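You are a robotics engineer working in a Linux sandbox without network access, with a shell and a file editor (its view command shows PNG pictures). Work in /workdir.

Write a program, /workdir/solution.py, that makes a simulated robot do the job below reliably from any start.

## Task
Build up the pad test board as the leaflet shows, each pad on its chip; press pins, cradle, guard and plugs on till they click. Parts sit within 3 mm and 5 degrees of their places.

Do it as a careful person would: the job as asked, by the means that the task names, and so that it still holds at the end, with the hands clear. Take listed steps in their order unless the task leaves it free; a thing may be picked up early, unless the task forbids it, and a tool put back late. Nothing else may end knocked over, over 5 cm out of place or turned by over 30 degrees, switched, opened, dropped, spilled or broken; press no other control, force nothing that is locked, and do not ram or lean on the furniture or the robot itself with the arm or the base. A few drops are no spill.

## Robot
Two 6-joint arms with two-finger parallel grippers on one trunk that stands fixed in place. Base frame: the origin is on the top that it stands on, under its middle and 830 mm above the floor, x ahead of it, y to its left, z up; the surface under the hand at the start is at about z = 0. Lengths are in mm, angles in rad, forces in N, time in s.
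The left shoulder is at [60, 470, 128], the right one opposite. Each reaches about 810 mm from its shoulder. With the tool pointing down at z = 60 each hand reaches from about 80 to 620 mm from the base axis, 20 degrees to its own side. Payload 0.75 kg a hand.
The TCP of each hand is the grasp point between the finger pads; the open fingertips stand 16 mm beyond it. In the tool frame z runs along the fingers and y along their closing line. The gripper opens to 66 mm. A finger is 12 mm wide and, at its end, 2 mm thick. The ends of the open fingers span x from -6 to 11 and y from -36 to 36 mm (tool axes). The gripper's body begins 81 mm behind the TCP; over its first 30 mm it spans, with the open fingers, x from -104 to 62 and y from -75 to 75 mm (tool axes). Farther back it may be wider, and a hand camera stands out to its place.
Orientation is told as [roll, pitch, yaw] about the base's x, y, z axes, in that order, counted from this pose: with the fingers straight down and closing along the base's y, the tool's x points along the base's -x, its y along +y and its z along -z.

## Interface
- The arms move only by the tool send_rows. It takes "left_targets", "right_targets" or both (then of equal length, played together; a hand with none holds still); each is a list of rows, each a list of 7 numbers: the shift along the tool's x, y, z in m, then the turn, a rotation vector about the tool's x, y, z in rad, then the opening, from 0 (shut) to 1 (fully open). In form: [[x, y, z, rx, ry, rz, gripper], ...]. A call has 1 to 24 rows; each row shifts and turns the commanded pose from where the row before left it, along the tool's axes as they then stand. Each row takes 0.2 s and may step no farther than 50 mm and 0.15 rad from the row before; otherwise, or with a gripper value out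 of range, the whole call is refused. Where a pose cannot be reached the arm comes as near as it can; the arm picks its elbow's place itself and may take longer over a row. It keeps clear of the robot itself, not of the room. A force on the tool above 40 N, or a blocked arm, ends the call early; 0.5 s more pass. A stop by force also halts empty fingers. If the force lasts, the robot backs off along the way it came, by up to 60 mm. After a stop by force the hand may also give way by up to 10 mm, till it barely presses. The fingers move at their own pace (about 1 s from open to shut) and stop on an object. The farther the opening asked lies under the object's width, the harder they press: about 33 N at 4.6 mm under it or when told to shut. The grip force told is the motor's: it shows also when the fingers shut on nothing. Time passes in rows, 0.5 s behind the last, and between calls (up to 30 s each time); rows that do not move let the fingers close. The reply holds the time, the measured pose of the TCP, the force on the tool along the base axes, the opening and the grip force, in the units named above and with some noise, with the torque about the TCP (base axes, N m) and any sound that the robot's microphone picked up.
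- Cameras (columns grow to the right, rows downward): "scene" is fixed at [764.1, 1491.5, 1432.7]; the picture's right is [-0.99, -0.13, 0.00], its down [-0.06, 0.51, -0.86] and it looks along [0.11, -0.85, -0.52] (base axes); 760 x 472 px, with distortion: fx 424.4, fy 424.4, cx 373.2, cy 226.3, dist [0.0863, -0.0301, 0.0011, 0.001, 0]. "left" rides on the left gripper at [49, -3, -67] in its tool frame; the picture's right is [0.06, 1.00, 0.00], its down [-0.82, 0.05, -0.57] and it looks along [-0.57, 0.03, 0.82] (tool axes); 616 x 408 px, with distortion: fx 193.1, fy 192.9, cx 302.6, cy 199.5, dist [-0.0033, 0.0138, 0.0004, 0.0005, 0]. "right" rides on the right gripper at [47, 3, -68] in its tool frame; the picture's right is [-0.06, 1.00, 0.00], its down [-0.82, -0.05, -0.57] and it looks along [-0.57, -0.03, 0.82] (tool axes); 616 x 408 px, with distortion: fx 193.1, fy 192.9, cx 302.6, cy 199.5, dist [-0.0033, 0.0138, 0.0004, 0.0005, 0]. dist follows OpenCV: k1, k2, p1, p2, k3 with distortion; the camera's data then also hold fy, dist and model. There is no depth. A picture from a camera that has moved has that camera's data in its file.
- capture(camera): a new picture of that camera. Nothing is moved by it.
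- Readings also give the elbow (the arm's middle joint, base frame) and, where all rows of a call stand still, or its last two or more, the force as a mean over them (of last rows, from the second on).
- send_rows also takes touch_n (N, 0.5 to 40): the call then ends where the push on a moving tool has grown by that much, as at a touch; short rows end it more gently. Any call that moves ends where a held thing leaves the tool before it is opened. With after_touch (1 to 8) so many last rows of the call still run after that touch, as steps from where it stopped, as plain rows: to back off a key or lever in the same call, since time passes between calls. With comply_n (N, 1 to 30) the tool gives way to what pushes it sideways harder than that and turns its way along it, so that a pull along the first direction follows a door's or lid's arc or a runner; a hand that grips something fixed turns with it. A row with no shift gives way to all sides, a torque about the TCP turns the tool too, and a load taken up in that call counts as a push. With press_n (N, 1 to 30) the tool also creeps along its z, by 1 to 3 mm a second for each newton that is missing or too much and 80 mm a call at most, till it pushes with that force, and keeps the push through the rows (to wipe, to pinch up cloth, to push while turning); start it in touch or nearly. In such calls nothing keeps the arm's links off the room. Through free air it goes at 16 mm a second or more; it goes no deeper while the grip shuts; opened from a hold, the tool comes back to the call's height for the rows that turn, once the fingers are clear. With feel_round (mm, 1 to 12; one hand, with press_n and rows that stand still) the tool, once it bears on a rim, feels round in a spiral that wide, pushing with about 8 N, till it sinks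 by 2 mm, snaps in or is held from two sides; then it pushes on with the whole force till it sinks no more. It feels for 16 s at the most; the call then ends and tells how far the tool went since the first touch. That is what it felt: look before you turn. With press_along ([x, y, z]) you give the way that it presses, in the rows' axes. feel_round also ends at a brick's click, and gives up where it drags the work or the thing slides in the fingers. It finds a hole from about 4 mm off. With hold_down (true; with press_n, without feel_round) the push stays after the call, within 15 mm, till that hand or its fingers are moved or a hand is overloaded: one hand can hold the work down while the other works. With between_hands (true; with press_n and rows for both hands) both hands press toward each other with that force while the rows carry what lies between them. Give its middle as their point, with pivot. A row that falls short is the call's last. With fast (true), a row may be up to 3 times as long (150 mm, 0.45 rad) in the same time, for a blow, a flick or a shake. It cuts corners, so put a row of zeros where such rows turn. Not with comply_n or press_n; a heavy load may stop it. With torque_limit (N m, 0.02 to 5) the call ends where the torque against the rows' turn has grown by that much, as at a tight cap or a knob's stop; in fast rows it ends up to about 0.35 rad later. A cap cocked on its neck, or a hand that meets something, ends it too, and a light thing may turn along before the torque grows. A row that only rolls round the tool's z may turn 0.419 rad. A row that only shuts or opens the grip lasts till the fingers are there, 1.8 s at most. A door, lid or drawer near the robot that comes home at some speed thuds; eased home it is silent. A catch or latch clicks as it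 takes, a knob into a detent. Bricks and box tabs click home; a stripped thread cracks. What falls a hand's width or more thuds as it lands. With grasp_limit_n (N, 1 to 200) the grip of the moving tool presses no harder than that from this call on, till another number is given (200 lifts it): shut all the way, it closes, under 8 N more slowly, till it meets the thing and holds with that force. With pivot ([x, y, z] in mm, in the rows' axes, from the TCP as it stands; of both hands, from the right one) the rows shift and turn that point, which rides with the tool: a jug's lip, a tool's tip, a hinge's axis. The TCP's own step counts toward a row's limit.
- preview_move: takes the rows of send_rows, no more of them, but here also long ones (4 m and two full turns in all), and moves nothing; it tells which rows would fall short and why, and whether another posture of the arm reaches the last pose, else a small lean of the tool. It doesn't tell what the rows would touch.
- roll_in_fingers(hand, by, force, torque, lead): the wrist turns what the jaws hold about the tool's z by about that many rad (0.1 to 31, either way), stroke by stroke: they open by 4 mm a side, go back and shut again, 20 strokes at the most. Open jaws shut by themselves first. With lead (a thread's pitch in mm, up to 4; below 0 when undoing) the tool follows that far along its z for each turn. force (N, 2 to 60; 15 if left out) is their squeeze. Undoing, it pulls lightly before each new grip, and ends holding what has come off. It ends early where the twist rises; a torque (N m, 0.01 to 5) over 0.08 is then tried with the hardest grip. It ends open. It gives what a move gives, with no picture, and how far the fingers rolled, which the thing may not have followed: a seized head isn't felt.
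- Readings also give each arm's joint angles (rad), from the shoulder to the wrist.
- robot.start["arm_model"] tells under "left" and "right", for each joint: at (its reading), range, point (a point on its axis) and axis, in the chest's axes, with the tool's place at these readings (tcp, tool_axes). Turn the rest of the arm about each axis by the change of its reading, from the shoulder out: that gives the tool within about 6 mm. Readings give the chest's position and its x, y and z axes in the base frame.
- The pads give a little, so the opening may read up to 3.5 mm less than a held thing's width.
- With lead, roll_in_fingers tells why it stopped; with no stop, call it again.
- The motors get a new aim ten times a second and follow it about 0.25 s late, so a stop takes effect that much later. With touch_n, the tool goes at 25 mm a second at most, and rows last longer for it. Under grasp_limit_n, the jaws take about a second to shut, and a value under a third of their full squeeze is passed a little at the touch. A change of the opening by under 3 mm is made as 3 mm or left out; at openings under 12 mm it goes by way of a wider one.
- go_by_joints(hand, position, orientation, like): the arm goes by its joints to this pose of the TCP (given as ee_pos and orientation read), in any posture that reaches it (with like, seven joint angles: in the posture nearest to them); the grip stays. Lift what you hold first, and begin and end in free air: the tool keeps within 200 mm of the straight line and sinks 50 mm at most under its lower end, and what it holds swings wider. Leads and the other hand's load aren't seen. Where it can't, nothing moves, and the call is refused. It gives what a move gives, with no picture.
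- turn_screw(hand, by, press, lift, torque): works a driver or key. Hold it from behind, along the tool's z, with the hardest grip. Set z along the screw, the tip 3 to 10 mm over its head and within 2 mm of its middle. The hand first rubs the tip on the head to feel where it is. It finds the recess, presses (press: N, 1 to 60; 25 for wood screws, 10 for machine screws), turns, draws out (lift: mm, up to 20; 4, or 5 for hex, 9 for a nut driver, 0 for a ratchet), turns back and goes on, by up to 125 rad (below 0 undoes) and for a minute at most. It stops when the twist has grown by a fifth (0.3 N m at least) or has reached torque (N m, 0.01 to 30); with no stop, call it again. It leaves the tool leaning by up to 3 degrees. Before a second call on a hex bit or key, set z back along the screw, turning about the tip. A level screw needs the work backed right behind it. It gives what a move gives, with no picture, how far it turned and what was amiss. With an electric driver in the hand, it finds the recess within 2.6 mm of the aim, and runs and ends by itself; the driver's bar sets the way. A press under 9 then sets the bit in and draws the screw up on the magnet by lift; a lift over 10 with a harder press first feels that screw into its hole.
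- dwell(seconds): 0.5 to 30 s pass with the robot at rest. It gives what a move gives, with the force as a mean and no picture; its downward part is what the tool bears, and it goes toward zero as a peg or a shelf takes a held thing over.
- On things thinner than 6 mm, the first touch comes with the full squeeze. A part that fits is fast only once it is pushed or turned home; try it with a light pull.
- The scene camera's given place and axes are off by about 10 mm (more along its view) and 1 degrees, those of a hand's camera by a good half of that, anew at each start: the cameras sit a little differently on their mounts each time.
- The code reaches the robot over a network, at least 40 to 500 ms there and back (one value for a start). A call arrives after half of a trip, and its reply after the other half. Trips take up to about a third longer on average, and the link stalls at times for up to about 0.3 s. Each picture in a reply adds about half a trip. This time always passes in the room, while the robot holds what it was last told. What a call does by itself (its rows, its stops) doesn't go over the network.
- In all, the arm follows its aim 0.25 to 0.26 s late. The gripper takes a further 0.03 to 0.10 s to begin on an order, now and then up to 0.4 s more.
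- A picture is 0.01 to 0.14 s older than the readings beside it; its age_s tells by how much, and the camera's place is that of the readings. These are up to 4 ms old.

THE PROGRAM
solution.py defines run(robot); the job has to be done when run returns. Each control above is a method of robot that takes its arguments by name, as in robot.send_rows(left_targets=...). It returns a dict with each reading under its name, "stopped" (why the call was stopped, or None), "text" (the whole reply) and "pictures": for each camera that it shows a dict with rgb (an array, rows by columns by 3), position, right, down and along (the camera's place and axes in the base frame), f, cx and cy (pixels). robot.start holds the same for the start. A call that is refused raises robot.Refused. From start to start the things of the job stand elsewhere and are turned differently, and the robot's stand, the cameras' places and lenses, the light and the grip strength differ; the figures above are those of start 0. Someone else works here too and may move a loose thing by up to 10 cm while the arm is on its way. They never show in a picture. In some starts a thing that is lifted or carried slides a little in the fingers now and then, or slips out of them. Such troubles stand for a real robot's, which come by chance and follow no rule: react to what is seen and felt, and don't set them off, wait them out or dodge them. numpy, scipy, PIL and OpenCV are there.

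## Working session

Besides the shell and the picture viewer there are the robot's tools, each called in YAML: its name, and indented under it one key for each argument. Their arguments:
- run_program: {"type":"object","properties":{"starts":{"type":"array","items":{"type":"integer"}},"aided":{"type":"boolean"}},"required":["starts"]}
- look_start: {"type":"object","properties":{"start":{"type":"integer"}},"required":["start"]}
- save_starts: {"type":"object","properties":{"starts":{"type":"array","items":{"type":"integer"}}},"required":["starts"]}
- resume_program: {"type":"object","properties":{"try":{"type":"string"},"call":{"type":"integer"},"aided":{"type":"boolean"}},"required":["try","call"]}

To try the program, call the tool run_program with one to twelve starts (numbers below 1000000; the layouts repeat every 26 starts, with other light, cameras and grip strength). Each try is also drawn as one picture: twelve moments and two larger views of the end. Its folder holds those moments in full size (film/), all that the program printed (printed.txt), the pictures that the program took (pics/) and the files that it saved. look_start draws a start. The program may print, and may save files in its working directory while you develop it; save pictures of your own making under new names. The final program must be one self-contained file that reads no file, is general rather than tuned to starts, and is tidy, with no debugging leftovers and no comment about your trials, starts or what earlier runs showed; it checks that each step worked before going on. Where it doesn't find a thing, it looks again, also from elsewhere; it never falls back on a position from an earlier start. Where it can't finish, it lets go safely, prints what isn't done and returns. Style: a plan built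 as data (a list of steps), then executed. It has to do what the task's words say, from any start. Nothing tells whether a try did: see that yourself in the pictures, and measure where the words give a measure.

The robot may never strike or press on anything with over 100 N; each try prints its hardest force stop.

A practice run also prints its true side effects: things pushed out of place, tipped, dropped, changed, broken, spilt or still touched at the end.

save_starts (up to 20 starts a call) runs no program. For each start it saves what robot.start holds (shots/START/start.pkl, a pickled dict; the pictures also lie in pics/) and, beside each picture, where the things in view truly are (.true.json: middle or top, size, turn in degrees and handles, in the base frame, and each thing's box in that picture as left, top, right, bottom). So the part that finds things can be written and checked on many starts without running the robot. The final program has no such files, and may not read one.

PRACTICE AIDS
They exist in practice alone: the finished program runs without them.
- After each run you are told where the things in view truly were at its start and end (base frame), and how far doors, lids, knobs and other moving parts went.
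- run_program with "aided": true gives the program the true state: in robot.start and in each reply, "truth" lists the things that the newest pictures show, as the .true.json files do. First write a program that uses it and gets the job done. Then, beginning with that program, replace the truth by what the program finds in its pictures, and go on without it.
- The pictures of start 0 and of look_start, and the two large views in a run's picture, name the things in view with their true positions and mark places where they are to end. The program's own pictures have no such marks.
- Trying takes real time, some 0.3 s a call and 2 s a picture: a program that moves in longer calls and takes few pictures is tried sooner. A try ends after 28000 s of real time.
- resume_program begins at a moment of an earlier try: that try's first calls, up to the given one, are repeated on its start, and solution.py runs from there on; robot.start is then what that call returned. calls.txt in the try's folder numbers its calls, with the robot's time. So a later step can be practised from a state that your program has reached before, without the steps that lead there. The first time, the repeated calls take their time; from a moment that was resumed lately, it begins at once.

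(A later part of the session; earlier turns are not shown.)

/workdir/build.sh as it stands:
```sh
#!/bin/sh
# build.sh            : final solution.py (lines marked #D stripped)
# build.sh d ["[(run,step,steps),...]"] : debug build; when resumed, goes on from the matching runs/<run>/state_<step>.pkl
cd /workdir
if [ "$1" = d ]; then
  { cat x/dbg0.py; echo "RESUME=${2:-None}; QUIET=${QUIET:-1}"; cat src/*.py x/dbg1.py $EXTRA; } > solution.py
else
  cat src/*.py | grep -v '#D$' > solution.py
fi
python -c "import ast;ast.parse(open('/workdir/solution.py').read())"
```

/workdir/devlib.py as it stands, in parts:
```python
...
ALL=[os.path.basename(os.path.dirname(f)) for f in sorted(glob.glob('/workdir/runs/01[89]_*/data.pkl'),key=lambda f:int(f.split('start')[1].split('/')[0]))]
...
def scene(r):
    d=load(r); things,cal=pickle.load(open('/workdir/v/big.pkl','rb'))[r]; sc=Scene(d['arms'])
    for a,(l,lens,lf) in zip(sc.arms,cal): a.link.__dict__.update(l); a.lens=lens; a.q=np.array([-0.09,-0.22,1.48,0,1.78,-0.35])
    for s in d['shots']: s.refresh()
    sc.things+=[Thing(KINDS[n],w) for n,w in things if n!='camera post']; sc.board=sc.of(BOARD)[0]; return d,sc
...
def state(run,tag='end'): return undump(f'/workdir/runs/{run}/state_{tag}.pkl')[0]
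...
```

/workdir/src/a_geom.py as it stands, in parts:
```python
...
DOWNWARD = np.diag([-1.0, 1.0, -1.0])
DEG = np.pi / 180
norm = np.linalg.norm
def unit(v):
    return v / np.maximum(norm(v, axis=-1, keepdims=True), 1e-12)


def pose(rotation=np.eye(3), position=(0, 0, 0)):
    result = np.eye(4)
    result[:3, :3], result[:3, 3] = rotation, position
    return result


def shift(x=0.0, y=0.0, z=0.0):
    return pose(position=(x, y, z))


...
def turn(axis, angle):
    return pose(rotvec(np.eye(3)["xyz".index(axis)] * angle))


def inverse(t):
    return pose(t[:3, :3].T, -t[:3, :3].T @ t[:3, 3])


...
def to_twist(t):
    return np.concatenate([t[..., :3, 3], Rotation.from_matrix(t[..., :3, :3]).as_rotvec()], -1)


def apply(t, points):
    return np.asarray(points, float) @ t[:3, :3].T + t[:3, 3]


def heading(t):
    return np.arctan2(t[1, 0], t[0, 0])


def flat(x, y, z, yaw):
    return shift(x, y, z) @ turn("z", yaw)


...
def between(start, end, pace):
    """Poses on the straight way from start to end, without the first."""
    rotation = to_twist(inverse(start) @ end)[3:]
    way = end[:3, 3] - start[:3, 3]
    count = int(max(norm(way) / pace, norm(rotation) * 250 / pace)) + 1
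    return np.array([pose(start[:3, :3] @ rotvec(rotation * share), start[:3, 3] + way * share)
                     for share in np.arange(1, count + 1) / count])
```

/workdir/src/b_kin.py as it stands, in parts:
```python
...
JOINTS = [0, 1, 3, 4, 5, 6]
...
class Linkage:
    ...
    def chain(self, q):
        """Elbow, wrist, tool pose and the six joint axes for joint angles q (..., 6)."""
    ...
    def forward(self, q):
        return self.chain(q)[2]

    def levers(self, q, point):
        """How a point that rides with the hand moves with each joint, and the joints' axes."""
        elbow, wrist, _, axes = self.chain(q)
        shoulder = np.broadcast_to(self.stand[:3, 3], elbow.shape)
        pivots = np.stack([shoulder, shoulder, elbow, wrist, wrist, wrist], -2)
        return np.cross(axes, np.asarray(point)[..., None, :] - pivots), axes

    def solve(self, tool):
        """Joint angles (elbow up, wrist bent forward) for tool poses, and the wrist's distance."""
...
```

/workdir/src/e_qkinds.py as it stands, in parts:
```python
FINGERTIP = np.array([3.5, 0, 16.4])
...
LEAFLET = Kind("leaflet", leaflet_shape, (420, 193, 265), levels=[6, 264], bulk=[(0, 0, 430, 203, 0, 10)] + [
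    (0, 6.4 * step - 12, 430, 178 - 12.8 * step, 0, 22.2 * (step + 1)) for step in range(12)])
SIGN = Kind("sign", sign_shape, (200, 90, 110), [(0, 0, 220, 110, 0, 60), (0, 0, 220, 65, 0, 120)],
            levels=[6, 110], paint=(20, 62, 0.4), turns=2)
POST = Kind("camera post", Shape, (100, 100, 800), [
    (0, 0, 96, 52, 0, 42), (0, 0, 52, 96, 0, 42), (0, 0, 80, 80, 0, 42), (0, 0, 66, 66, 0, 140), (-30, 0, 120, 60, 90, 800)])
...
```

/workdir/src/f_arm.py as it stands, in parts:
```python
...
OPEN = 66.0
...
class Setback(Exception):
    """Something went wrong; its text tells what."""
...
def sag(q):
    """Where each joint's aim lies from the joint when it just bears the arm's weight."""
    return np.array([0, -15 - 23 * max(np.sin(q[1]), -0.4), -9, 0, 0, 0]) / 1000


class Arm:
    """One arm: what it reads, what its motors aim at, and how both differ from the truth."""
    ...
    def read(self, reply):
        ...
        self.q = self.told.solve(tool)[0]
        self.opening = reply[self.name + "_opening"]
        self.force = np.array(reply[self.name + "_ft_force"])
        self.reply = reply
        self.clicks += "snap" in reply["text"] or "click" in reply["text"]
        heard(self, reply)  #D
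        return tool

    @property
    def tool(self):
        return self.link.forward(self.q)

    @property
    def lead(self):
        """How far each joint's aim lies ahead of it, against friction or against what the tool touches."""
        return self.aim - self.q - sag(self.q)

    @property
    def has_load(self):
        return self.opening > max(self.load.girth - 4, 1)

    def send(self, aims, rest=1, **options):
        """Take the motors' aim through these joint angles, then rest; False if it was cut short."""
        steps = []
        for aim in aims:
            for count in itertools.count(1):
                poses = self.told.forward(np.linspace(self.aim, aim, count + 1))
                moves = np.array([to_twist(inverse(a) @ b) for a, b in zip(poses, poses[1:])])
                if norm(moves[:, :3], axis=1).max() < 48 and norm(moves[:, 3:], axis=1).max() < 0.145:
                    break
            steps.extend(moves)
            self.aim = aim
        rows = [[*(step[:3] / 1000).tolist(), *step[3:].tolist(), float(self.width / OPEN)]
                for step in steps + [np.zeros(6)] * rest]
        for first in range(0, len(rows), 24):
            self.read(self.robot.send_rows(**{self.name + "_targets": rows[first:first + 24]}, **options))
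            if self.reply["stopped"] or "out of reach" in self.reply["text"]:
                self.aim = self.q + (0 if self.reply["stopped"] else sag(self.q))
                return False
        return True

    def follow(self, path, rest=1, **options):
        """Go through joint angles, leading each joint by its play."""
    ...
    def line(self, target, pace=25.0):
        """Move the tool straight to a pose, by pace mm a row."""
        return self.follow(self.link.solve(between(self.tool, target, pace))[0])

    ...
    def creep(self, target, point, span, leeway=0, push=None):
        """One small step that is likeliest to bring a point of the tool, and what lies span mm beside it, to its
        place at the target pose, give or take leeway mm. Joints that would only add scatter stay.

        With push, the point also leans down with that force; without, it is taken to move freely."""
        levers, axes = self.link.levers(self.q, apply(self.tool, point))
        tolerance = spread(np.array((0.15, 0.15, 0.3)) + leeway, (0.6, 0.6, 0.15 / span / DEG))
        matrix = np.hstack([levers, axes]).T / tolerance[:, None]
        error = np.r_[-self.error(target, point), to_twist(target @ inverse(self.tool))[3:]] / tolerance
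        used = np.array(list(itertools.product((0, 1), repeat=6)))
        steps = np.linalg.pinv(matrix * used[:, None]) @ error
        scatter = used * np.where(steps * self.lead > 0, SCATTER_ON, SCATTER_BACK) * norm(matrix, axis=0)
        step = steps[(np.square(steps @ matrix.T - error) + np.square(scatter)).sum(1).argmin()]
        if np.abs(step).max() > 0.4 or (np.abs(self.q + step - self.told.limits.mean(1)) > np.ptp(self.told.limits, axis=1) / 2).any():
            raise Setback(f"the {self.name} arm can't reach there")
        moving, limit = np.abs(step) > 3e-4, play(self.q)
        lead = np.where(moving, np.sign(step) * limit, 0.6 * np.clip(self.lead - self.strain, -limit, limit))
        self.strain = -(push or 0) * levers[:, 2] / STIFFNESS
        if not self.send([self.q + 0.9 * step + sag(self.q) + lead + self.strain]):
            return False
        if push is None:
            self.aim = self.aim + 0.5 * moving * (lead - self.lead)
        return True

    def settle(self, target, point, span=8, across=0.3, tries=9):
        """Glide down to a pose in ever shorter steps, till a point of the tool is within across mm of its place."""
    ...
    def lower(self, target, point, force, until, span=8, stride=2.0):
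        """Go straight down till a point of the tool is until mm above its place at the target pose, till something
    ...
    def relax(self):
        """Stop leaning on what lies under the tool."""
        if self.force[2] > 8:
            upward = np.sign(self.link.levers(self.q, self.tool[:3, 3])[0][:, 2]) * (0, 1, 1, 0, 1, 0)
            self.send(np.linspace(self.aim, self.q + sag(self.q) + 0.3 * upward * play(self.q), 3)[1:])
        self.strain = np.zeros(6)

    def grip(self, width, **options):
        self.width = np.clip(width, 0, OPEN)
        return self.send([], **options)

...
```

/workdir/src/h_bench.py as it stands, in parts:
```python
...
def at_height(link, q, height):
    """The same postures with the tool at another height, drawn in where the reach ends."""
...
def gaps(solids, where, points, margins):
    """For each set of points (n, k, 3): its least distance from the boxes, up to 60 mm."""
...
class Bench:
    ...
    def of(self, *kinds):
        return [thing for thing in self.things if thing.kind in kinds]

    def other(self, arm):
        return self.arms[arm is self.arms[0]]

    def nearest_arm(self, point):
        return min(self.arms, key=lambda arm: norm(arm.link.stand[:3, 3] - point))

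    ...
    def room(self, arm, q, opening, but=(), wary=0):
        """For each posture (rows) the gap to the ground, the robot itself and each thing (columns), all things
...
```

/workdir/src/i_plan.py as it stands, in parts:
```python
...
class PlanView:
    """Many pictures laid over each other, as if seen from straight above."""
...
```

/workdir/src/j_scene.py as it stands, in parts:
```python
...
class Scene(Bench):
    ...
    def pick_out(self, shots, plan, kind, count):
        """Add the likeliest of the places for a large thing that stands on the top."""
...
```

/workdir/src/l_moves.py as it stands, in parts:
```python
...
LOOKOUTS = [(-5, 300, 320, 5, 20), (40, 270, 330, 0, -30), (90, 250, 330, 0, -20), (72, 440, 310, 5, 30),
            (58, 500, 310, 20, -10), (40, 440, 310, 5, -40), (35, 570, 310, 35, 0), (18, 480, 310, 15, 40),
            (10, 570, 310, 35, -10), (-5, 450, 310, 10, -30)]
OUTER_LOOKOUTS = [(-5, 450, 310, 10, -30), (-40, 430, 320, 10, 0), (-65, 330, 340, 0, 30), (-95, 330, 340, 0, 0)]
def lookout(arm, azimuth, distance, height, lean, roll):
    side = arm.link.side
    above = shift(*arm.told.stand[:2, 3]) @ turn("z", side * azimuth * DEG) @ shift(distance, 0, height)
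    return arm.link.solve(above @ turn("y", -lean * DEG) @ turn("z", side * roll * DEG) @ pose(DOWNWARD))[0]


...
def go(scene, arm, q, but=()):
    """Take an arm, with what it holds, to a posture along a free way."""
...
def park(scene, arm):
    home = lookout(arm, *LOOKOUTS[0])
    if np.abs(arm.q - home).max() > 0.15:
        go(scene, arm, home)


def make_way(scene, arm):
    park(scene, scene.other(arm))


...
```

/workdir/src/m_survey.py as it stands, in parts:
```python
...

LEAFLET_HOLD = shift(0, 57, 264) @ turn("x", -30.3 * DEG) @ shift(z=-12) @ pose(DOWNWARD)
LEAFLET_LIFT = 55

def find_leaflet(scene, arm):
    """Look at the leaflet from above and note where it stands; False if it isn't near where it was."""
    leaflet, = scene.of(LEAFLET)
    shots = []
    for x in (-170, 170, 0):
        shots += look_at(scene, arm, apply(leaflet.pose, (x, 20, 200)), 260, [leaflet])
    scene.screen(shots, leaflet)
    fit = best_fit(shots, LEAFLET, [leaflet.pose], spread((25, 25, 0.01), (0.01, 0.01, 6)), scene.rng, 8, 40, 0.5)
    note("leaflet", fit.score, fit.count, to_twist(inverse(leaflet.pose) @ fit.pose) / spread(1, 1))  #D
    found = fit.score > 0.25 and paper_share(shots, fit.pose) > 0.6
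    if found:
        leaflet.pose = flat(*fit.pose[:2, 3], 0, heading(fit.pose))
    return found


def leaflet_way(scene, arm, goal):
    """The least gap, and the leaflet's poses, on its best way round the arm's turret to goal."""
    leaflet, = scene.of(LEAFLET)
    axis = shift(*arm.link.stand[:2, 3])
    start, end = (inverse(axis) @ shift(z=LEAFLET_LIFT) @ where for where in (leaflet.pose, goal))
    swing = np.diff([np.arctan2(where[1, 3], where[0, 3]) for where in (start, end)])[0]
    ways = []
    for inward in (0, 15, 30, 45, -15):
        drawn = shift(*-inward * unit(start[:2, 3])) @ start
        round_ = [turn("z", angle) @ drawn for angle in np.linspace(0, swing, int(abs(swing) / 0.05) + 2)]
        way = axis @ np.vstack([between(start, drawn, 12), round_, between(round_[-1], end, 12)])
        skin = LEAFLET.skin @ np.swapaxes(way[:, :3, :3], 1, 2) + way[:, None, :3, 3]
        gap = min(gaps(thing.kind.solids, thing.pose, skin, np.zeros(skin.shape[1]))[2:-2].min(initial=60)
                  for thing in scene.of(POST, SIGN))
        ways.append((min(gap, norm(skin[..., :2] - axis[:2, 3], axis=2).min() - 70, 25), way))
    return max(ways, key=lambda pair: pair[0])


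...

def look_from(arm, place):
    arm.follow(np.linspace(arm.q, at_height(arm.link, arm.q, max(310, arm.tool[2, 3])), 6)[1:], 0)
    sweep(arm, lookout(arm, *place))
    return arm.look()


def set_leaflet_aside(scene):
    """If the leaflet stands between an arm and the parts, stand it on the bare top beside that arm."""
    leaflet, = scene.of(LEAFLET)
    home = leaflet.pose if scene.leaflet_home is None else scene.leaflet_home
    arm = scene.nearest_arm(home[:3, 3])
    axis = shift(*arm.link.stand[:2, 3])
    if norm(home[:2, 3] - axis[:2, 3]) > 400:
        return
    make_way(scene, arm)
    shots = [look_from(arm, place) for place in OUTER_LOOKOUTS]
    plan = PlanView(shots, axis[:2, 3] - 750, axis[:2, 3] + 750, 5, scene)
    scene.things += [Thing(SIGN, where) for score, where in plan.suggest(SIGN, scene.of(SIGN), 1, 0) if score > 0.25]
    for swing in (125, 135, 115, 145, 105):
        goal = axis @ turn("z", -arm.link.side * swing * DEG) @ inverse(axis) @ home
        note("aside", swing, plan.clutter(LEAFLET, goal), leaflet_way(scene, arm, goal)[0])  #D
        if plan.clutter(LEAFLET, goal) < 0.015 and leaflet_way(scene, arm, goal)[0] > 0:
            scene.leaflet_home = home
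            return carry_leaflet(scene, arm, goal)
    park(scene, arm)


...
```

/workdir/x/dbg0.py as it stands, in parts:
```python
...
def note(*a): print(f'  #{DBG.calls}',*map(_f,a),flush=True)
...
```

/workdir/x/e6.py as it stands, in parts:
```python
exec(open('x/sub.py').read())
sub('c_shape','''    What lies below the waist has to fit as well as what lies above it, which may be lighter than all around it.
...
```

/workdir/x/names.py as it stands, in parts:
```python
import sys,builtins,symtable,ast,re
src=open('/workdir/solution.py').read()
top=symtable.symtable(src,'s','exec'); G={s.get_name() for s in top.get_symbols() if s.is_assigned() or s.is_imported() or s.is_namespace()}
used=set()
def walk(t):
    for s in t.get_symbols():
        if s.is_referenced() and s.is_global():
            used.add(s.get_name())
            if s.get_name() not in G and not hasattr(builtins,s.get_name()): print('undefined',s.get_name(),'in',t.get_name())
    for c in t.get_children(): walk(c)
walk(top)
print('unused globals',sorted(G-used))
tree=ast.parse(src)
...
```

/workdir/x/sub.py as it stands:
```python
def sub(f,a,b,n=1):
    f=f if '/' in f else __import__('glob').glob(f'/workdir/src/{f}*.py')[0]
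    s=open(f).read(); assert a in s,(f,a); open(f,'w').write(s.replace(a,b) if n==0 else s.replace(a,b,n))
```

```bash
cd /workdir && cat src/n_stock.py src/o_mount.py
```

```text
# ---------------------------------------------------------------- taking stock

# The loose parts, those that are plainest to see first.
STOCK = {SINK: 1, CRADLE: 1, GUARD: 1, FAN: 2, BLUE_PAD: 1, YELLOW_PAD: 1, PINK_PAD: 1,
         RED_PLUG: 1, ORANGE_PLUG: 1, PIN: 4, WHITE_PLUG: 1}
SURE, LIKELY = 0.62, 0.42


def comb(scene, points, distance):
    """Pictures of many places, each taken by the nearer arm."""
    shots = []
    for arm in scene.arms:
        own = [point for point in points if scene.nearest_arm(point) is arm]
        if own:
            make_way(scene, arm)
        while own:
            point = own.pop(norm(np.array(own) - arm.tool[:3, 3], axis=1).argmin())
            shots += look_at(scene, arm, point, distance)
    return shots


def best_shots(shots, point, count=3):
    """The pictures that show a place from nearest and most steeply."""
    def worth(shot):
        line = shot.camera[:3, 3] - point
        framed = shot.shows(shot.project(point + lattice((-25, 25, 3), (-25, 25, 3), (0, 0, 1)))).mean()
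        return framed ** 2 * line[2] ** 2 / norm(line) ** 3.5

    return sorted(shots, key=worth)[-count:]


def look_closely(scene, arm, kind, point):
    make_way(scene, arm)
    shots = look_at(scene, arm, point, 105 + max(kind.size) / 2)
    return shots and shots + look_aside(scene, arm, 25)


def freshest(scene, kind, found):
    """The scored poses, each counting the less the more often its place has been examined in vain."""
    return [(score * 0.7 ** sum(norm(apply(where, kind.middle) - place) < 20 for place in scene.examined), where)
            for score, where in found]


def note_parts(scene, shots, centres, reach, kinds):
    """Add the missing parts that the pictures show around some places, with a closer look where in doubt."""
    plans = [PlanView(shots, centre[:2] - reach, centre[:2] + reach, 2, scene) for centre in centres]
    for kind in kinds:
        missing = STOCK[kind] - len(scene.of(kind))
        if missing <= 0:
            continue
        hints = [each for plan in plans for each in plan.suggest(kind, scene.things, 16, 20)
                 if kind in scene.handled or scene.level(apply(each[1], kind.head), -6) < BOARD.ground]
        hints = distinct(freshest(scene, kind, hints), [kind.middle], 20, 2 * missing + (8 if kind.round else 2))
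        hints += [(0, where) for where in scene.likely_places(kind)]
        found = []
        for _, where in hints:
            point = apply(where, kind.middle)
            if sum(merit > SURE and not scene.taken(kind, place) for merit, place in found) < missing:
                found += freshest(scene, kind, scene.recognise(best_shots(shots, point), kind, point, 6))
                found = distinct(found, [kind.head], 0.8 * kind.width, missing + 4)
        note(kind.name, np.array([merit for merit, _ in found]))  #D
        checked = []
        for merit, where in found:
            point = apply(where, kind.middle)
            if merit < 0.1 * scene.rigour or scene.taken(kind, where) or sum(each[0] > SURE for each in checked) >= missing:
                continue
            if merit < SURE and (close := look_closely(scene, scene.nearest_arm(point), kind, point)):
                checked += scene.recognise(close, kind, point, 10)[:1]
                scene.examined.append(point)
                note(" closer", point, checked and checked[-1][0])  #D
                checked and keep(close, kind, checked[-1][1])  #D
            else:
                checked.append((merit, where))
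            checked = distinct(checked, [kind.head], 0.8 * kind.width, missing + 4)
        for merit, where in checked:
            if merit > LIKELY * scene.rigour and len(scene.of(kind)) < STOCK[kind] and not scene.taken(kind, where):
                scene.things.append(Thing(kind, where))
                check_truth(scene.things[-1])  #D


def take_stock(scene, kinds=tuple(STOCK), reach=270):
    """Go over the trays, the board and the top around them, and note where the parts lie."""
    grounds = scene.of(SINK_TRAY, FAN_TRAY, BOARD)
    points = [apply(tray.pose, point) for tray in grounds
              for point in lattice((60 - reach, reach - 60, 4), (80 - reach, reach - 80, 4), (10, 10, 1))
              if tray is not scene.board]
    shots = comb(scene, points + [scene.board.centre], 200)
    if scene.overview:
        scene.calibrate(scene.overview + shots, (3,))
        scene.overview = []
    note_parts(scene, shots, [ground.centre for ground in grounds], reach, kinds)


def find_furniture_again(scene):
    """Overlook the bench with the empty hands, after the board or a tray has been moved."""
    shots, trays = [], {tray: tray.pose for tray in scene.of(SINK_TRAY, FAN_TRAY)}
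    for arm in scene.arms:
        make_way(scene, arm)
        for q in [] if arm.load else [lookout(arm, *place) for place in LOOKOUTS]:
            if scene.route(arm, q) is not None:
                go(scene, arm, q)
                shots.append(arm.look())
    found = [scene.find_again(shots, thing) for thing in (scene.board, *trays)]
    scene.unsure = not all(found)
    if not found[0]:
        raise Setback("the board isn't to be seen")
    if any(norm(to_twist(inverse(before) @ tray.pose) / spread(8, 3)) > 1 for tray, before in trays.items()):
        scene.things = [thing for thing in scene.things if not thing.kind.holds or thing in scene.mounted]
        take_stock(scene)


def find(scene, kind):
    """The loose parts of a kind; where none is known, they are looked for, first where the last one was lost."""
    if not scene.loose(kind) and scene.last_seen is not None:
        points = scene.last_seen * (1, 1, 0) + lattice((-65, 65, 2), (-65, 65, 2), (15, 15, 1))
        note_parts(scene, comb(scene, [*points, points.mean(0)], 190), [scene.last_seen], 150, [kind])
    scene.last_seen = None
    if not scene.loose(kind):
        take_stock(scene, [kind], scene.rng.uniform(260, 330))
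    if not scene.loose(kind):
        scene.misses, scene.rigour = scene.misses[1:], 0.88 * scene.rigour
        raise Setback(f"no {kind.name} is to be seen")
    return scene.loose(kind)


# ---------------------------------------------------------------- picking up and setting down

def lose(scene, thing, reason):
    scene.things = [each for each in scene.things if each is not thing]
    scene.last_seen = thing.centre
    raise Setback(f"the {thing.kind.name} {reason}")


def spot_again(scene, shots, thing):
    """The merit and the pose of what the pictures show of a part near its last place."""
    kind = thing.kind
    found = [each for each in scene.recognise(shots, kind, thing.centre, 15, [thing])
             if not scene.taken(kind, each[1], [thing])] or [(0.0, thing.pose)]
    keep(shots, kind, found[0][1])  #D
    note("approach", kind.name, np.array([each[0] for each in found]))  #D
    near = [each for each in found if each[0] >= 0.7 * found[0][0]]
    return min(near, key=lambda each: norm(apply(each[1], kind.head) - apply(thing.pose, kind.head)))


def approach(scene, thing, move):
    """Bring the open hand to just before a grasp, and look whether the part is there."""
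    arm, kind = move.arm, thing.kind
    make_way(scene, arm)
    grasp = arm.link.forward(move.pick)
    back = 35 + max(kind.size) / 4
    for up, behind in ((10, back), (30, back), (50, back), (50, 20), (60, 0), (35, 0)):
        q, reach = arm.link.solve(shift(z=up) @ grasp @ shift(z=-behind))
        if within_reach(q, reach) and scene.room(arm, q, OPEN).min() > 4:
            break
    open_hand(arm)
    go(scene, arm, q)
    shots = look_aside(scene, arm)
    arm.follow([q])
    shots.append(arm.look())
    scene.unsure |= not scene.see_trays(shots)
    merit, where = spot_again(scene, shots, thing)
    if merit < LIKELY + 0.08 * kind.round and (steep := look_closely(scene, arm, kind, thing.centre)):
        merit, where = max((merit, where), spot_again(scene, steep, thing), key=lambda pair: pair[0])
        fit = scene.fit_part(shots, kind, where)
        note("  refit", fit.score, apply(fit.pose, kind.head) - apply(where, kind.head))  #D
        where = fit.pose if fit.score > 0.5 else where
        go(scene, arm, q)
    if merit < 0.75 * LIKELY * scene.rigour:
        lose(scene, thing, "isn't where it was")
    thing.pose = where
    check_truth(thing)  #D


def prepare(scene, things, seat):
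    """Go up to whichever of the things is easiest to bring to the seat; gives it and what to do with it."""
    for arm in scene.arms:
        park(scene, arm)
    options = []
    for thing in sorted(things, key=lambda each: min(square_picks(scene, arm, each, each.pose).costs.min() for arm in scene.arms)):
        options.append((thing, choose_move(scene, thing, seat, limit=min((move.cost for _, move in options), default=np.inf))))
    thing, move = min(options, key=lambda pair: pair[1].cost)
    for _ in range(3):
        note("move", thing.kind.name, type(move).__name__, move.arm.name, move.cost, move.goal is seat)  #D
        if np.isinf(move.cost):
            scene.snags = []
            lose(scene, thing, "can't be grasped")
        approach(scene, thing, move)
        planned, move = move, choose_move(scene, thing, seat, move)
        if move.cost < planned.cost + 2 * DETOUR and np.abs(move.pick - planned.pick).max() < 0.55:
            note("then", type(move).__name__, move.cost, move.goal is seat)  #D
            return thing, move
        if move.cost > planned.cost + 2 * DETOUR:
            move = choose_move(scene, thing, seat)
    raise Setback(f"the {thing.kind.name} doesn't show clearly")


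def come_down(scene, thing, arm, q, opening):
    """Set the fingers down at a posture beside a part; gives the tool's pose there."""
    target = arm.link.forward(q)
    arm.grip(opening)
    arm.line(shift(z=min(thing.kind.size[2], 30) / 2 + 20) @ target, 10)
    arm.settle(target, FINGERTIP, across=0.8, tries=14)
    arm.relax()
    left = arm.error(target, FINGERTIP)[2]
    note("at", left, apply(inverse(target) @ arm.tool, FINGERTIP) - FINGERTIP, np.arccos(-target[2, 2]) / DEG, opening, arm.force)  #D
    if left > 5.5 + scene.wariness(apply(target, FINGERTIP)):
        back_off(scene, arm, q)
        raise Setback(f"the fingers catch on something beside the {thing.kind.name}")
    return target


def back_off(scene, arm, q):
    """Rise from a grasp that has failed, and prefer other ways from now on."""
    arm.failures.append(q)
    scene.snags.append(apply(arm.link.forward(q), FINGERTIP))
    arm.line(shift(z=40) @ arm.tool, 10)


def nudge(scene, thing, push):
    """Push a part along with shut fingers."""
    arm = push.arm
    start = come_down(scene, thing, arm, push.pick, 0)
    for target in between(start, shift(*push.way) @ start, 6):
        if not arm.creep(target, FINGERTIP, 8, 0.6, 0) or norm(arm.error(target, FINGERTIP)) > 14:
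            break
    note("nudged", arm.error(shift(*push.way) @ start, FINGERTIP), arm.force)  #D
    arm.line(shift(*-4 * unit(push.way[:2]), 40) @ arm.tool, 8)
    thing.pose = push.goal


def take(scene, thing, move, seat):
    arm, kind = move.arm, thing.kind
    grasp = come_down(scene, thing, arm, move.pick, move.opening)
    arm.grip(0, grasp_limit_n=kind.squeeze)
    note("shut", arm.opening)  #D
    least, most = kind.width - 4, kind.width + 1.1
    if move.goal is not seat:
        least, most = 1.5 if kind.round else least, most + 2
    if not least < arm.opening < most:
        arm.grip(max(move.opening, arm.opening + 4))
        scene.misses.append(apply(thing.pose, kind.head))
        back_off(scene, arm, move.pick)
        lose(scene, thing, "isn't between the fingers")
    scene.things.remove(thing)
    scene.handled[kind] = inverse(scene.board.pose) @ seat
    arm.load = Thing(kind, shift(*(inverse(arm.tool) @ grasp)[:3, 3] * (1, 0, 1)) @ inverse(move.hold))
    arm.load.seat, arm.load.girth = arm.load.pose, arm.opening
    arm.line(shift(z=20) @ grasp, 5)
    if not arm.has_load:
        back_off(scene, arm, move.pick)
    check_load(scene, arm)


def check_load(scene, arm):
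    """Make sure that the hand still has its part."""
    load = arm.load
    if not arm.has_load:
        arm.load, scene.last_seen = None, apply(arm.tool, FINGERTIP)
        raise Setback(f"the {load.kind.name} slipped out of the fingers")


def see_load(scene, arm, shots):
    """See how the part lies in the fingers: as it was grasped, unless it has clearly slid."""
    check_load(scene, arm)
    load, kind, views = arm.load, arm.load.kind, [shot.seen_in(shot.tool) for shot in shots]
    near, far = ((spread((2.5, 0.12, 1.5), (0.2, 4, 0.01)), spread((3, 0.12, 4), (0.2, 8, 0.01))) if kind.round else
                 (spread((0.8, 0.3, 0.8), (0.6, 0.4, 0.7)), spread((2.5, 0.3, 5), (1, 3, 1))))
    fit = best_fit(views, kind, [load.seat], near, scene.rng, 2, 6)
    guesses = [load.pose] + [load.seat @ shift(z=-drop) for drop in range(-5 * kind.round, min(kind.size), 5)]
    slid = best_fit(views, kind, guesses, far, scene.rng, 2, 20, max(fit.score, 0.6))
    note("held", fit.score, slid.score, fit.count, to_twist(inverse(load.seat) @ fit.pose) / spread(1, 1), to_twist(inverse(load.seat) @ slid.pose) / spread(1, 1))  #D
    fit = slid if slid.score > fit.score + (0.15 if kind.size[2] > 10 else 0.3) else fit
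    keep(views, load.kind, fit.pose, load.seat)  #D
    load.shows = fit.score > (0.4 if kind.round else 0.3)
    if load.shows:
        load.pose = weigh_depth(arm, fit.pose)
        note("  taken", "SLID" * (fit is slid), to_twist(inverse(load.seat) @ load.pose) / spread(1, 1))  #D


def weigh_depth(arm, seen):
    """The camera tells poorly how far off a small part is: weigh that against the grasp, which counts the less
    the more the two disagree."""
    kind, back = arm.load.kind, inverse(seen)
    point = np.zeros(3) if kind.round else kind.head
    line, slide = unit(apply(back, arm.lens[:3, 3]) - point), point - apply(back @ arm.load.seat, point)
    doubt = np.diag(np.square((0.8, 0.3, 1.5) if kind.round else (0.7, 0.3, 3)))
    blur = 0.02 * np.eye(3) + np.outer(line, line) * np.square(min(800 / kind.width ** 2, 1.4))
    doubt *= max(slide @ np.linalg.solve(doubt + blur, slide) / 4, 1) ** kind.round
    return seen @ shift(*doubt @ np.linalg.solve(doubt + blur, slide) - slide)


def leaving(scene, arm, where, slack, near=None):
    """The best way for the hand to leave its part at a pose, or at one that is as good."""
    load, arm.load = arm.load, None
    best = hold_costs(scene, arm, load.kind, where, [inverse(load.pose)], load.girth + 6, (), slack, near)
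    arm.load = load
    return best.costs[0], arm.link.forward(best.postures[0]) @ load.pose


def placing(scene, arm, where, near=None):
    cost, where = leaving(scene, arm, where, 4, near)
    if np.isinf(cost):
        raise Setback(f"the {arm.load.kind.name} is held awkwardly")
    return where


def release(scene, arm, where):
    """Let go of the part, which now lies at this pose, and draw the hand up and back."""
    thing = Thing(arm.load.kind, where)
    arm.relax()
    arm.grip(arm.opening + 7, grasp_limit_n=200)
    arm.load = None
    scene.things.append(thing)
    arm.line(shift(z=22) @ arm.tool, 5)
    return thing


def set_down(scene, arm, spot):
    """Lay down what the hand holds at a free spot."""
    spot = placing(scene, arm, spot)
    target = spot @ inverse(arm.load.pose)
    go(scene, arm, arm.link.solve(shift(z=15) @ target)[0])
    check_load(scene, arm)
    arm.settle(shift(z=4) @ target, FINGERTIP, across=2, tries=3)
    arm.lower(target, FINGERTIP, 9, -1)
    check_load(scene, arm)
    release(scene, arm, spot)


def put_by(scene, arm):
    """Lay down what the hand holds at the best free spot, if need be just as it hangs."""
    kind = arm.load.kind
    hanging = pose(DOWNWARD) @ arm.load.pose
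    hanging = shift(*-apply(hanging, kind.middle)[:2], -min(apply(hanging, kind.skin)[:, 2].min(), -FINGERTIP[2])) @ hanging
    for attitude in (kind.rests[0], hanging):
        spots = [spot @ inverse(kind.rests[0]) @ attitude for spot in free_spots(scene, arm.load)[:80]]
        costs = [leaving(scene, arm, spot, 2)[0] + norm(spot[:3, 3] - scene.board.centre) / 200 for spot in spots]
        if np.isfinite(costs).any():
            return set_down(scene, arm, spots[np.argmin(costs)])
    raise Setback(f"there is no free spot for the {kind.name}")


# ---------------------------------------------------------------- mounting parts

# Where to try a part when it doesn't go in, in mm along and across the camera's view from where its place seems to be.
TRIALS = sorted(((1.4 * along + 0.7 * (across % 2), 1.2 * across) for along in range(-4, 5) for across in range(-2, 3)),
                key=lambda offset: np.hypot(offset[0] / 1.6, offset[1]))[:17]


def see_board(scene, arm, shots):
    """Note where the pictures put the board with all that is mounted on it; True if they show it."""
    for shot in scene.screen(shots, scene.board, *scene.mounted):
        shot.blockers += [(arm.load.kind.shape, shot.tool @ arm.load.pose)] if arm.load else []
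    fit = best_fit(shots, scene.assembly, [scene.board.pose], spread(2, 0.6), scene.rng, 2, 8, 0.55)
    note("board", fit.score, fit.count, to_twist(inverse(scene.board.pose) @ fit.pose) / spread(1, 1))  #D
    if fit.score > 0.42 and fit.count > 60:
        scene.place_board(fit.pose)
    return fit.score > 0.42


def see_seat(scene, arm, part, seat, shots):
    """The pose of a seat, given in the board's frame, by the pictures."""
    if not see_board(scene, arm, shots):
        scene.unsure = True
        raise Setback("the board isn't where it was")
    for host in scene.of(part.host):
        fit = fit_shape(shots, host.kind.shape, host.pose, spread(0.6, 0.4), (2.5, 2, 1.5))
        note("host", fit.score, fit.count, to_twist(inverse(host.pose) @ fit.pose) / spread(1, 1))  #D
        return fit.pose @ inverse(host.seat) @ seat
    return scene.board.pose @ seat


def level_axes(tool):
    """Level axes ahead of the hand's camera and along the fingers' closing line, and the upright one."""
    across = unit(tool[:3, 1] * (1, 1, 0))
    return np.c_[np.cross(across, UP), across, UP]


def seat_for(scene, part, where):
    """The part's seat in the board's frame, turned as nearly like that pose as it may be."""
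    yaw = heading(inverse(scene.board.pose) @ where)
    return flat(*part.seat, yaw if part.kind.round else np.round(yaw / (np.pi / 2)) * np.pi / 2)


def hover_over(scene, arm, part):
    """Bring the held part over its seat and see how both lie; gives the pose that the part is to take."""
    def hover():
        return arm.link.solve(shift(z=part.entry + 18) @ place @ inverse(arm.load.pose))[0]

    place = placing(scene, arm, scene.board.pose @ shift(*part.seat))
    for _ in range(3):
        go(scene, arm, at_height(arm.link, hover(), arm.link.forward(hover())[2, 3] + 20))
        shots = look_aside(scene, arm, 30 + part.kind.width / 2) or [arm.look()]
        see_load(scene, arm, shots)
        place = placing(scene, arm, place, hover())
        go(scene, arm, hover())
        shots.append(arm.look())
        see_load(scene, arm, shots)
        place = placing(scene, arm, see_seat(scene, arm, part, seat_for(scene, part, place), shots), arm.q)
        if np.abs(hover() - arm.q).max() < 0.3:
            return place
    raise Setback(f"the {part.kind.name} is held awkwardly")


def line_up(scene, arm, part, place, above, across):
    """Hold the part still, that far above its guides and within across mm of its line."""
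    start, point = shift(z=part.entry + above) @ place @ inverse(arm.load.pose), arm.load.pose[:3, 3]
    arm.settle(start, point, part.kind.size[0] / 2, across, 14)
    note("over", arm.error(start, point))  #D
    check_load(scene, arm)
    if norm(arm.error(start, point)[:2]) > 2.5 or arm.error(start, point)[2] > 5:
        raise Setback(f"the {part.kind.name} can't be held over its place")


def guide_in(scene, arm, part, place, offsets):
    """Try the part at these offsets from its place; gives where it went in, or None."""
    for offset in offsets:
        trial = shift(*level_axes(arm.tool)[:, :2] @ offset) @ place
        line_up(scene, arm, part, trial, 5, 1)
        line_up(scene, arm, part, trial, 1.3, 0.35)
        target, point = trial @ inverse(arm.load.pose), arm.load.pose[:3, 3]
        left = part.entry and arm.lower(target, point, 11, -0.5, part.kind.size[0] / 2)
        note("in", np.array(offset), left, arm.error(target, point))  #D
        if not part.entry or left < part.entry - 3.5:
            return trial
        arm.relax()
        check_load(scene, arm)
        arm.line(shift(z=part.entry + 9) @ target, 5)


def push_home(arm, part, target, point):
    """Push down firmly till the part clicks; gives the height that is left."""
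    clicks = arm.clicks
    for _ in range(3):
        left = arm.lower(target, point, 37, -6, part.kind.size[0] / 2, 1.0)
        note("pushed", left, arm.clicks - clicks, arm.force, arm.error(target, point))  #D
        arm.relax()
        if arm.clicks > clicks:
            break
    return left


def put_in(scene, arm, part):
    """Bring the held part over its seat, guide it in, push it home if it is to click, and let go."""
    clicks = arm.clicks
    for offsets in (TRIALS[:1], TRIALS[:3], TRIALS[:7], TRIALS):
        if (place := guide_in(scene, arm, part, hover_over(scene, arm, part), offsets)) is not None:
            if part.clicks and arm.clicks == clicks:
                push_home(arm, part, place @ inverse(arm.load.pose), arm.load.pose[:3, 3])
            return release(scene, arm, place)
        if len(offsets) > 1 and not arm.load.shows:
            break
    raise Setback(f"the {part.kind.name} doesn't go in")


def press_on(scene, arm, part, thing):
    """Press a part that stands in its guides home with the fingertips; gives the height that is left."""
    kind, holds = thing.kind, presses(thing.kind.size[2])
    home = flat(*thing.pose[:2, 3], apply(scene.board.pose, part.seat)[2], heading(thing.pose))
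    opening = 0 if kind.round else kind.width - 10
    picks = hold_costs(scene, arm, kind, home, [hold.pose for hold in holds], opening, [thing], 4)
    move = cheapest(arm, picks, [hold.cost for hold in holds], home)
    if np.isinf(move.cost):
        return np.inf
    target = arm.link.forward(move.pick)
    go(scene, arm, arm.link.solve(shift(z=part.entry + 22) @ target)[0])
    arm.grip(opening)
    arm.settle(shift(z=part.entry + 2) @ target, FINGERTIP, across=0.8)
    arm.lower(target, FINGERTIP, 11, 2)
    left = push_home(arm, part, target, FINGERTIP)
    arm.line(shift(z=35) @ arm.tool, 8)
    return left


def see_mounted(scene, arm, part, thing):
    """Draw the hand back and see how the part lies; gives how far it is off its seat, sideways (mm) and in all
    as a share of what may be."""
    for step in (shift(z=25) @ arm.tool @ shift(z=-25), shift(z=25) @ arm.tool):
        q, reach = arm.link.solve(step)
        if within_reach(q, reach) and scene.room(arm, q, OPEN).min() > 3:
            arm.follow([q])
            break
    arm.grip(OPEN)
    shots, seat = [arm.look()] + look_aside(scene, arm), seat_for(scene, part, thing.pose)
    scene.unsure |= not see_board(scene, arm, shots)
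    seat, raised = scene.board.pose @ seat, 1.5 if part.entry else 0.05
    sigma = spread((1.5, 1.5, raised), (raised, raised, 0.01 if thing.kind.round else 2))
    fit = best_fit(scene.screen(shots, thing), thing.kind, [seat], sigma, scene.rng, 3, 10, 0.6)
    keep(shots, thing.kind, fit.pose)  #D
    note("mounted", fit.score, likeness(shots, thing.kind, fit.pose), fit.count, to_twist(inverse(seat) @ fit.pose) / spread(1, 1))  #D
    if fit.score * likeness(shots, thing.kind, fit.pose) < 0.3:
        return np.inf, np.inf
    thing.pose, error = fit.pose, to_twist(inverse(seat) @ fit.pose)
    return norm(error[:2]), max(norm(error[:2]) / 2.2, np.abs(error / spread(2.5, (5, 5, 3.5))).max())


def fetch(scene, part):
    """Get a part into a hand so that it can be mounted, if need be by way of another spot; gives the arm."""
    for _ in range(5):
        seat = scene.board.pose @ shift(*part.seat)
        thing, move = prepare(scene, find(scene, part.kind), seat)
        if isinstance(move, Push):
            nudge(scene, thing, move)
            continue
        take(scene, thing, move, seat)
        if move.goal is seat:
            return move.arm
        set_down(scene, move.arm, move.goal)
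    raise Setback(f"the {part.kind.name} can't be brought to its place")


def mount(scene, part):
    """Fetch a part, mount it on the board and make sure that it sits there."""
    arm = fetch(scene, part)
    clicks = arm.clicks
    thing = put_in(scene, arm, part)
    sideways, misfit = see_mounted(scene, arm, part, thing)
    seated = misfit < 1
    if part.clicks and arm.clicks == clicks:
        seated = sideways < 3.5 and press_on(scene, arm, part, thing) < 1 and sideways < 2
    if not seated and arm.clicks == clicks:
        raise Setback(f"the {part.kind.name} doesn't sit right")
    scene.add_mounted(thing, shift(*part.seat))
```

```bash
cd /workdir && cp -r src old/src_1300 && python - <<'E'
exec(open('x/sub.py').read())
s=open('src/m_survey.py').read()
a=s.index('LEAFLET_HOLD ='); b=s.index('def find_leaflet')
s=s[:a]+'''LEAFLET_EDGE = shift(0, 57, 264) @ turn("x", -30.3 * DEG) @ shift(z=-12) @ pose(DOWNWARD)
LEAFLET_HOLDS = [LEAFLET_EDGE @ turn("y", tilt * DEG) @ turn("z", flip) for tilt in (0, 20, -20) for flip in (0, np.pi)]
# How high the leaflet is carried, and how far its middle keeps from the turret's axis: as it stands and when lifted.
LEAFLET_LIFT, STANDING_OFF, LIFTED_OFF = 55, 218, 234


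'''+s[b:]
a=s.index('def leaflet_way'); b=s.index('def look_from')
s=s[:a]+'''def off_turret(arm, where, distance):
    """The leaflet's pose, moved forward till the arm's turret is at least that far behind its middle."""
    return where @ shift(y=min(apply(inverse(where), arm.link.stand[:3, 3])[1] - distance, 0))


def leaflet_way(scene, arm, goal):
    """The least gap, and the leaflet's poses, on its best way round the arm's turret to above goal."""
    leaflet, = scene.of(LEAFLET)
    axis = shift(*arm.link.stand[:2, 3])
    start, end = (shift(z=LEAFLET_LIFT) @ off_turret(arm, where, LIFTED_OFF) for where in (leaflet.pose, goal))
    swing = np.diff([np.arctan2(*(where[:2, 3] - axis[:2, 3])[::-1]) for where in (start, end)])[0]
    ways = []
    for inward in (0, 15, 30, 45, -15):
        drawn = off_turret(arm, shift(*inward * unit(axis[:2, 3] - start[:2, 3])) @ start, LIFTED_OFF)
        round_ = [axis @ turn("z", angle) @ inverse(axis) @ drawn
                  for angle in np.linspace(0, swing, int(abs(swing) / 0.05) + 2)]
        way = np.vstack([[start], between(start, drawn, 12), round_, between(round_[-1], end, 12)])
        skin = LEAFLET.skin @ np.swapaxes(way[:, :3, :3], 1, 2) + way[:, None, :3, 3]
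        ways.append((min(gaps(thing.kind.solids, thing.pose, skin, np.zeros(skin.shape[1]))[3:-2].min(initial=25)
                         for thing in scene.of(POST, SIGN)), way))
    return max(ways, key=lambda pair: pair[0])


def leaflet_hold(arm, poses):
    """The hold that keeps the joints off their ends and the wrist off the turret's axis through these poses."""
    def strain(hold):
        q = arm.link.solve(np.vstack([poses @ hold, poses @ hold @ shift(z=-70)]))[0]
        wrist = norm(arm.link.chain(q)[1][:, :2] - arm.link.stand[:2, 3], axis=1).min()
        return max(arm.told.extent(q).max(), 1.15 - wrist / 150, 0.75)

    return min(LEAFLET_HOLDS, key=strain)


def stand_leaflet(arm, hold, spot):
    """Lower the held leaflet onto a spot, or a little farther forward where something is in the way."""
    for _ in range(3):
        if arm.line(shift(z=26) @ off_turret(arm, spot, LIFTED_OFF) @ hold, 4):
            break
        spot = off_turret(arm, spot, LIFTED_OFF) @ shift(y=-12)
    arm.line(shift(z=12) @ spot @ hold, 4)
    arm.lower(spot @ hold, FINGERTIP, 8, -3, stride=3)
    arm.relax()


def carry_leaflet(scene, arm, goal):
    """Take the leaflet by its top edge and stand it at goal."""
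    leaflet, = scene.of(LEAFLET)
    goal = off_turret(arm, goal, STANDING_OFF)
    make_way(scene, arm)
    for _ in range(5):
        if not find_leaflet(scene, arm):
            scene.things.remove(leaflet)
            shots = [look_from(arm, place) for place in OUTER_LOOKOUTS + LOOKOUTS[:6]]
            scene.pick_out(shots, PlanView(shots, (-500, -1000), (700, 1000), 5, scene), LEAFLET, 14)
            leaflet, = scene.of(LEAFLET) or [leaflet]
            scene.things = [thing for thing in scene.things if thing is not leaflet] + [leaflet]
            continue
        miss = to_twist(inverse(goal) @ leaflet.pose)
        if norm(miss[:3]) < 22 and norm(miss[3:]) < 8 * DEG:
            return park(scene, arm)
        gap, way = leaflet_way(scene, arm, goal)
        hold = leaflet_hold(arm, np.vstack([[leaflet.pose], way, [goal]]))
        note("way", gap, apply(inverse(leaflet.pose), arm.link.stand[:3, 3]), arm.link.solve(leaflet.pose @ hold)[0])  #D
        arm.grip(OPEN)
        go(scene, arm, arm.link.solve(leaflet.pose @ hold @ shift(z=-70))[0])
        if arm.line(leaflet.pose @ hold, 6):
            arm.settle(leaflet.pose @ hold, FINGERTIP, across=2, tries=3)
            arm.grip(0)
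            note("gripped", arm.opening, arm.force)  #D
            carried = (arm.opening > 1 and arm.line(shift(z=25 - LEAFLET_LIFT) @ way[0] @ hold, 5)
                       and arm.line(way[0] @ hold, 5) and arm.follow(arm.link.solve(way @ hold)[0]))
            reached = arm.tool @ inverse(hold)
            leaflet.pose = goal if carried else flat(*reached[:2, 3], 0, heading(reached))
            if arm.opening > 1:
                stand_leaflet(arm, hold, leaflet.pose)
            note("set", arm.opening, arm.force, arm.tool[:3, 3] - (goal @ hold)[:3, 3])  #D
            arm.grip(OPEN)
        arm.line(arm.tool @ shift(z=-70), 15)
    raise Setback("the leaflet doesn't stand where it should")


'''+s[b:]
s=s.replace('''@ inverse(axis) @ home
''','''@ inverse(axis) @ off_turret(arm, home, LIFTED_OFF)
''')
open('src/m_survey.py','w').write(s)
sub('b_kin','''    def levers(self''','''    def extent(self, q):
        """How far each joint is from the middle of its range, as a share of the way to its end."""
        return 2 * np.abs(q - self.limits.mean(1)) / np.ptp(self.limits, axis=1)

    def levers(self''')
sub('f_arm','''(np.abs(self.q + step - self.told.limits.mean(1)) > np.ptp(self.told.limits, axis=1) / 2).any():''','''self.told.extent(self.q + step).max() > 1:''')
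sub('f_arm','''    def send(self, aims''','''    @property
    def astray(self):
        """Whether the arm has got into another posture than the one that the tool's pose is taken to mean."""
        return np.abs(np.array(self.reply[self.name + "_joint angles"])[JOINTS] - self.q).max() > 0.3

    def unwind(self, q):
        """Go by the joints to a posture, from any other."""
        tool = self.told.forward(q)
        orientation = Rotation.from_matrix(tool[:3, :3] @ DOWNWARD).as_euler("xyz")
        self.read(self.robot.go_by_joints(hand=self.name, position=tool[:3, 3].tolist(), orientation=orientation.tolist(),
                                          like=np.insert(q, 2, 0).tolist()))
        self.aim = self.q + sag(self.q)

    def send(self, aims''')
sub('z_plan','''        arm.relax()
        if arm.tool[2, 3] < 130:''','''        if arm.astray:
            arm.unwind(at_height(arm.link, lookout(arm, *LOOKOUTS[0]), 400))
        arm.relax()
        if arm.tool[2, 3] < 130:''')
E
cat > t61.py <<'E'
from devlib import *
for r in ALL+['2670']:
    sc=scene(r)[1] if r!='2670' else state('055_start2670',1)
    lf,=sc.of(LEAFLET); arm=sc.nearest_arm(lf.pose[:3,3]); axis=shift(*arm.link.stand[:2,3]); home=lf.pose
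    if norm(home[:2,3]-axis[:2,3])>400: continue
    out=[]
    for swing in (125,145):
        goal=axis@turn('z',-arm.link.side*swing*DEG)@inverse(axis)@off_turret(arm,home,LIFTED_OFF)
        gap,way=leaflet_way(sc,arm,goal); P=np.vstack([[lf.pose],way,[goal]]); hold=leaflet_hold(arm,P)
        q=arm.link.solve(np.vstack([P@hold,P@hold@shift(z=-70)]))[0]
        k=[i for i,h in enumerate(LEAFLET_HOLDS) if h is hold][0]
        out.append((round(gap),k,arm.told.extent(q).max(0).round(2).tolist(),int(norm(arm.link.chain(q)[1][:,:2]-axis[:2,3],axis=1).min()),int(sc.room(arm,arm.link.solve(lf.pose@hold@shift(z=-70))[0],OPEN).min())))
    print(r,*out)
E
python t61.py; cat smoke.py
```

```text
018_start0 (25, 0, [0.47, 0.43, 0.45, 0.06, 0.75, 0.58], 60, 33) (25, 0, [0.58, 0.43, 0.45, 0.06, 0.75, 0.58], 60, 33)
019_start1 (25, 1, [0.43, 0.43, 0.45, 0.01, 0.71, 0.51], 58, 33) (25, 1, [0.54, 0.43, 0.45, 0.01, 0.71, 0.51], 58, 33)
019_start4 (25, 0, [0.58, 0.37, 0.43, 0.09, 0.73, 0.38], 89, 33) (25, 0, [0.69, 0.37, 0.43, 0.09, 0.73, 0.38], 89, 33)
019_start5 (25, 0, [0.39, 0.42, 0.45, 0.04, 0.72, 0.57], 65, 33) (25, 0, [0.5, 0.42, 0.45, 0.05, 0.72, 0.58], 65, 33)
019_start8 (25, 1, [0.7, 0.36, 0.43, 0.16, 0.8, 0.26], 92, 33) (25, 1, [0.82, 0.36, 0.43, 0.16, 0.8, 0.26], 92, 33)
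019_start9 (25, 0, [0.48, 0.45, 0.45, 0.05, 0.74, 0.49], 50, 33) (25, 0, [0.58, 0.45, 0.45, 0.05, 0.74, 0.5], 50, 33)
019_start10 (25, 1, [0.62, 0.39, 0.44, 0.15, 0.78, 0.32], 75, 33) (25, 1, [0.62, 0.39, 0.44, 0.15, 0.78, 0.32], 75, 33)
019_start11 (25, 0, [0.47, 0.41, 0.44, 0.09, 0.72, 0.66], 69, 33) (25, 0, [0.47, 0.41, 0.44, 0.09, 0.72, 0.66], 69, 33)
019_start12 (25, 0, [0.63, 0.33, 0.42, 0.16, 0.79, 0.26], 108, 33) (25, 0, [0.63, 0.33, 0.42, 0.16, 0.79, 0.26], 108, 33)
018_start13 (25, 3, [0.48, 0.45, 0.47, 0.15, 0.73, 0.53], 57, 28) (25, 3, [0.59, 0.45, 0.47, 0.15, 0.73, 0.53], 57, 28)
018_start15 (25, 0, [0.62, 0.36, 0.42, 0.08, 0.74, 0.44], 80, 33) (25, 0, [0.73, 0.36, 0.42, 0.08, 0.74, 0.44], 80, 33)
018_start17 (25, 0, [0.43, 0.4, 0.44, 0.04, 0.74, 0.62], 74, 33) (25, 0, [0.54, 0.4, 0.44, 0.04, 0.74, 0.62], 74, 33)
018_start20 (25, 0, [0.66, 0.4, 0.44, 0.12, 0.74, 0.39], 74, 33) (25, 0, [0.77, 0.4, 0.44, 0.12, 0.74, 0.39], 74, 33)
018_start21 (25, 0, [0.45, 0.33, 0.4, 0.01, 0.69, 0.56], 90, 33) (25, 0, [0.56, 0.33, 0.4, 0.01, 0.69, 0.56], 90, 33)
018_start23 (25, 0, [0.44, 0.38, 0.42, 0.07, 0.73, 0.64], 85, 33) (25, 0, [0.44, 0.38, 0.42, 0.07, 0.73, 0.64], 85, 33)
018_start24 (25, 2, [0.38, 0.42, 0.46, 0.07, 0.65, 0.64], 70, 30) (25, 2, [0.47, 0.42, 0.46, 0.07, 0.65, 0.65], 70, 30)
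018_start25 (25, 0, [0.4, 0.38, 0.43, 0.05, 0.71, 0.57], 84, 33) (25, 0, [0.47, 0.38, 0.43, 0.05, 0.71, 0.57], 84, 33)
019_start32 (25, 0, [0.45, 0.46, 0.46, 0.04, 0.75, 0.53], 42, 33) (25, 0, [0.56, 0.46, 0.46, 0.04, 0.75, 0.53], 42, 33)
018_start42 (25, 0, [0.66, 0.42, 0.45, 0.15, 0.81, 0.32], 66, 33) (25, 0, [0.66, 0.42, 0.45, 0.15, 0.81, 0.32], 66, 33)
2670 (25, 1, [0.67, 0.46, 0.46, 0.15, 0.8, 0.81], 45, 33) (25, 1, [0.79, 0.46, 0.46, 0.15, 0.8, 0.81], 45, 33)
# offline smoke test: python smoke.py <run>: stock from the run's comb shots, then one mount of some kinds with a fake robot
from devlib import *
import devlib,re,sys
_s=open('p8.py').read(); exec(_s[_s.index('def stock_shots'):_s.index('ZS=')])
run=sys.argv[1]; sc=state(run,'3'); S=stock_shots(run,sc); sc.calibrate(S,(3,))
sc.__dict__={**Scene(sc.arms).__dict__,**sc.__dict__}; sc.assembly=copy.copy(BOARD); KEEP=os.environ.get('KEEP')
if not KEEP: sc.things=[t for t in sc.things if not t.kind.holds]
class Fake:
    def __init__(s,arm): s.a=arm
def send(self,aims,rest=1,**o):
    for a in aims:
        self.aim=a; e=a-sag(a)-self.q; self.q=self.q+np.sign(e)*np.maximum(np.abs(e)-play(a),0)
    self.opening=self.width if self.width>0 else devlib.W-.6; self.force=np.zeros(3); return True
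def look(self):
    s=copy.copy(best_shots(S,apply(self.tool,FINGERTIP)*(1,1,0),1)[0]); return s
Arm.send=send; Arm.look=look
t=time.time(); note_parts(sc,S,[g.centre for g in sc.of(SINK_TRAY,FAN_TRAY,BOARD)],270,tuple(STOCK)); print('stock',time.time()-t,[t.kind.name for t in sc.things])
for k in map(int,sys.argv[2:]):
    st=PLAN[k]; devlib.W=st.details[0].kind.width
    try: st.action(sc,*st.details); print('done',k)
    except Setback as e: print('setback',k,e); [setattr(a,'load',None) for a in sc.arms]
```

```bash
cd /workdir
QUIET=0 ./build.sh d "[('055_start2670',1,[1,18,1,18])]" && python x/names.py | head -30
```

```text
unused globals ['LEAFLET_EDGE', 'sys']
unused methods ['persistent_id', 'persistent_load']
unused attrs {'prior', '__setstate__', 'last', '__getstate__'}
long [7, 14, 18, 683, 685, 868, 1580, 1608, 1624, 2282, 2283, 2308, 2374, 2593, 2715, 2719, 2721, 2745, 2752, 2753]
```

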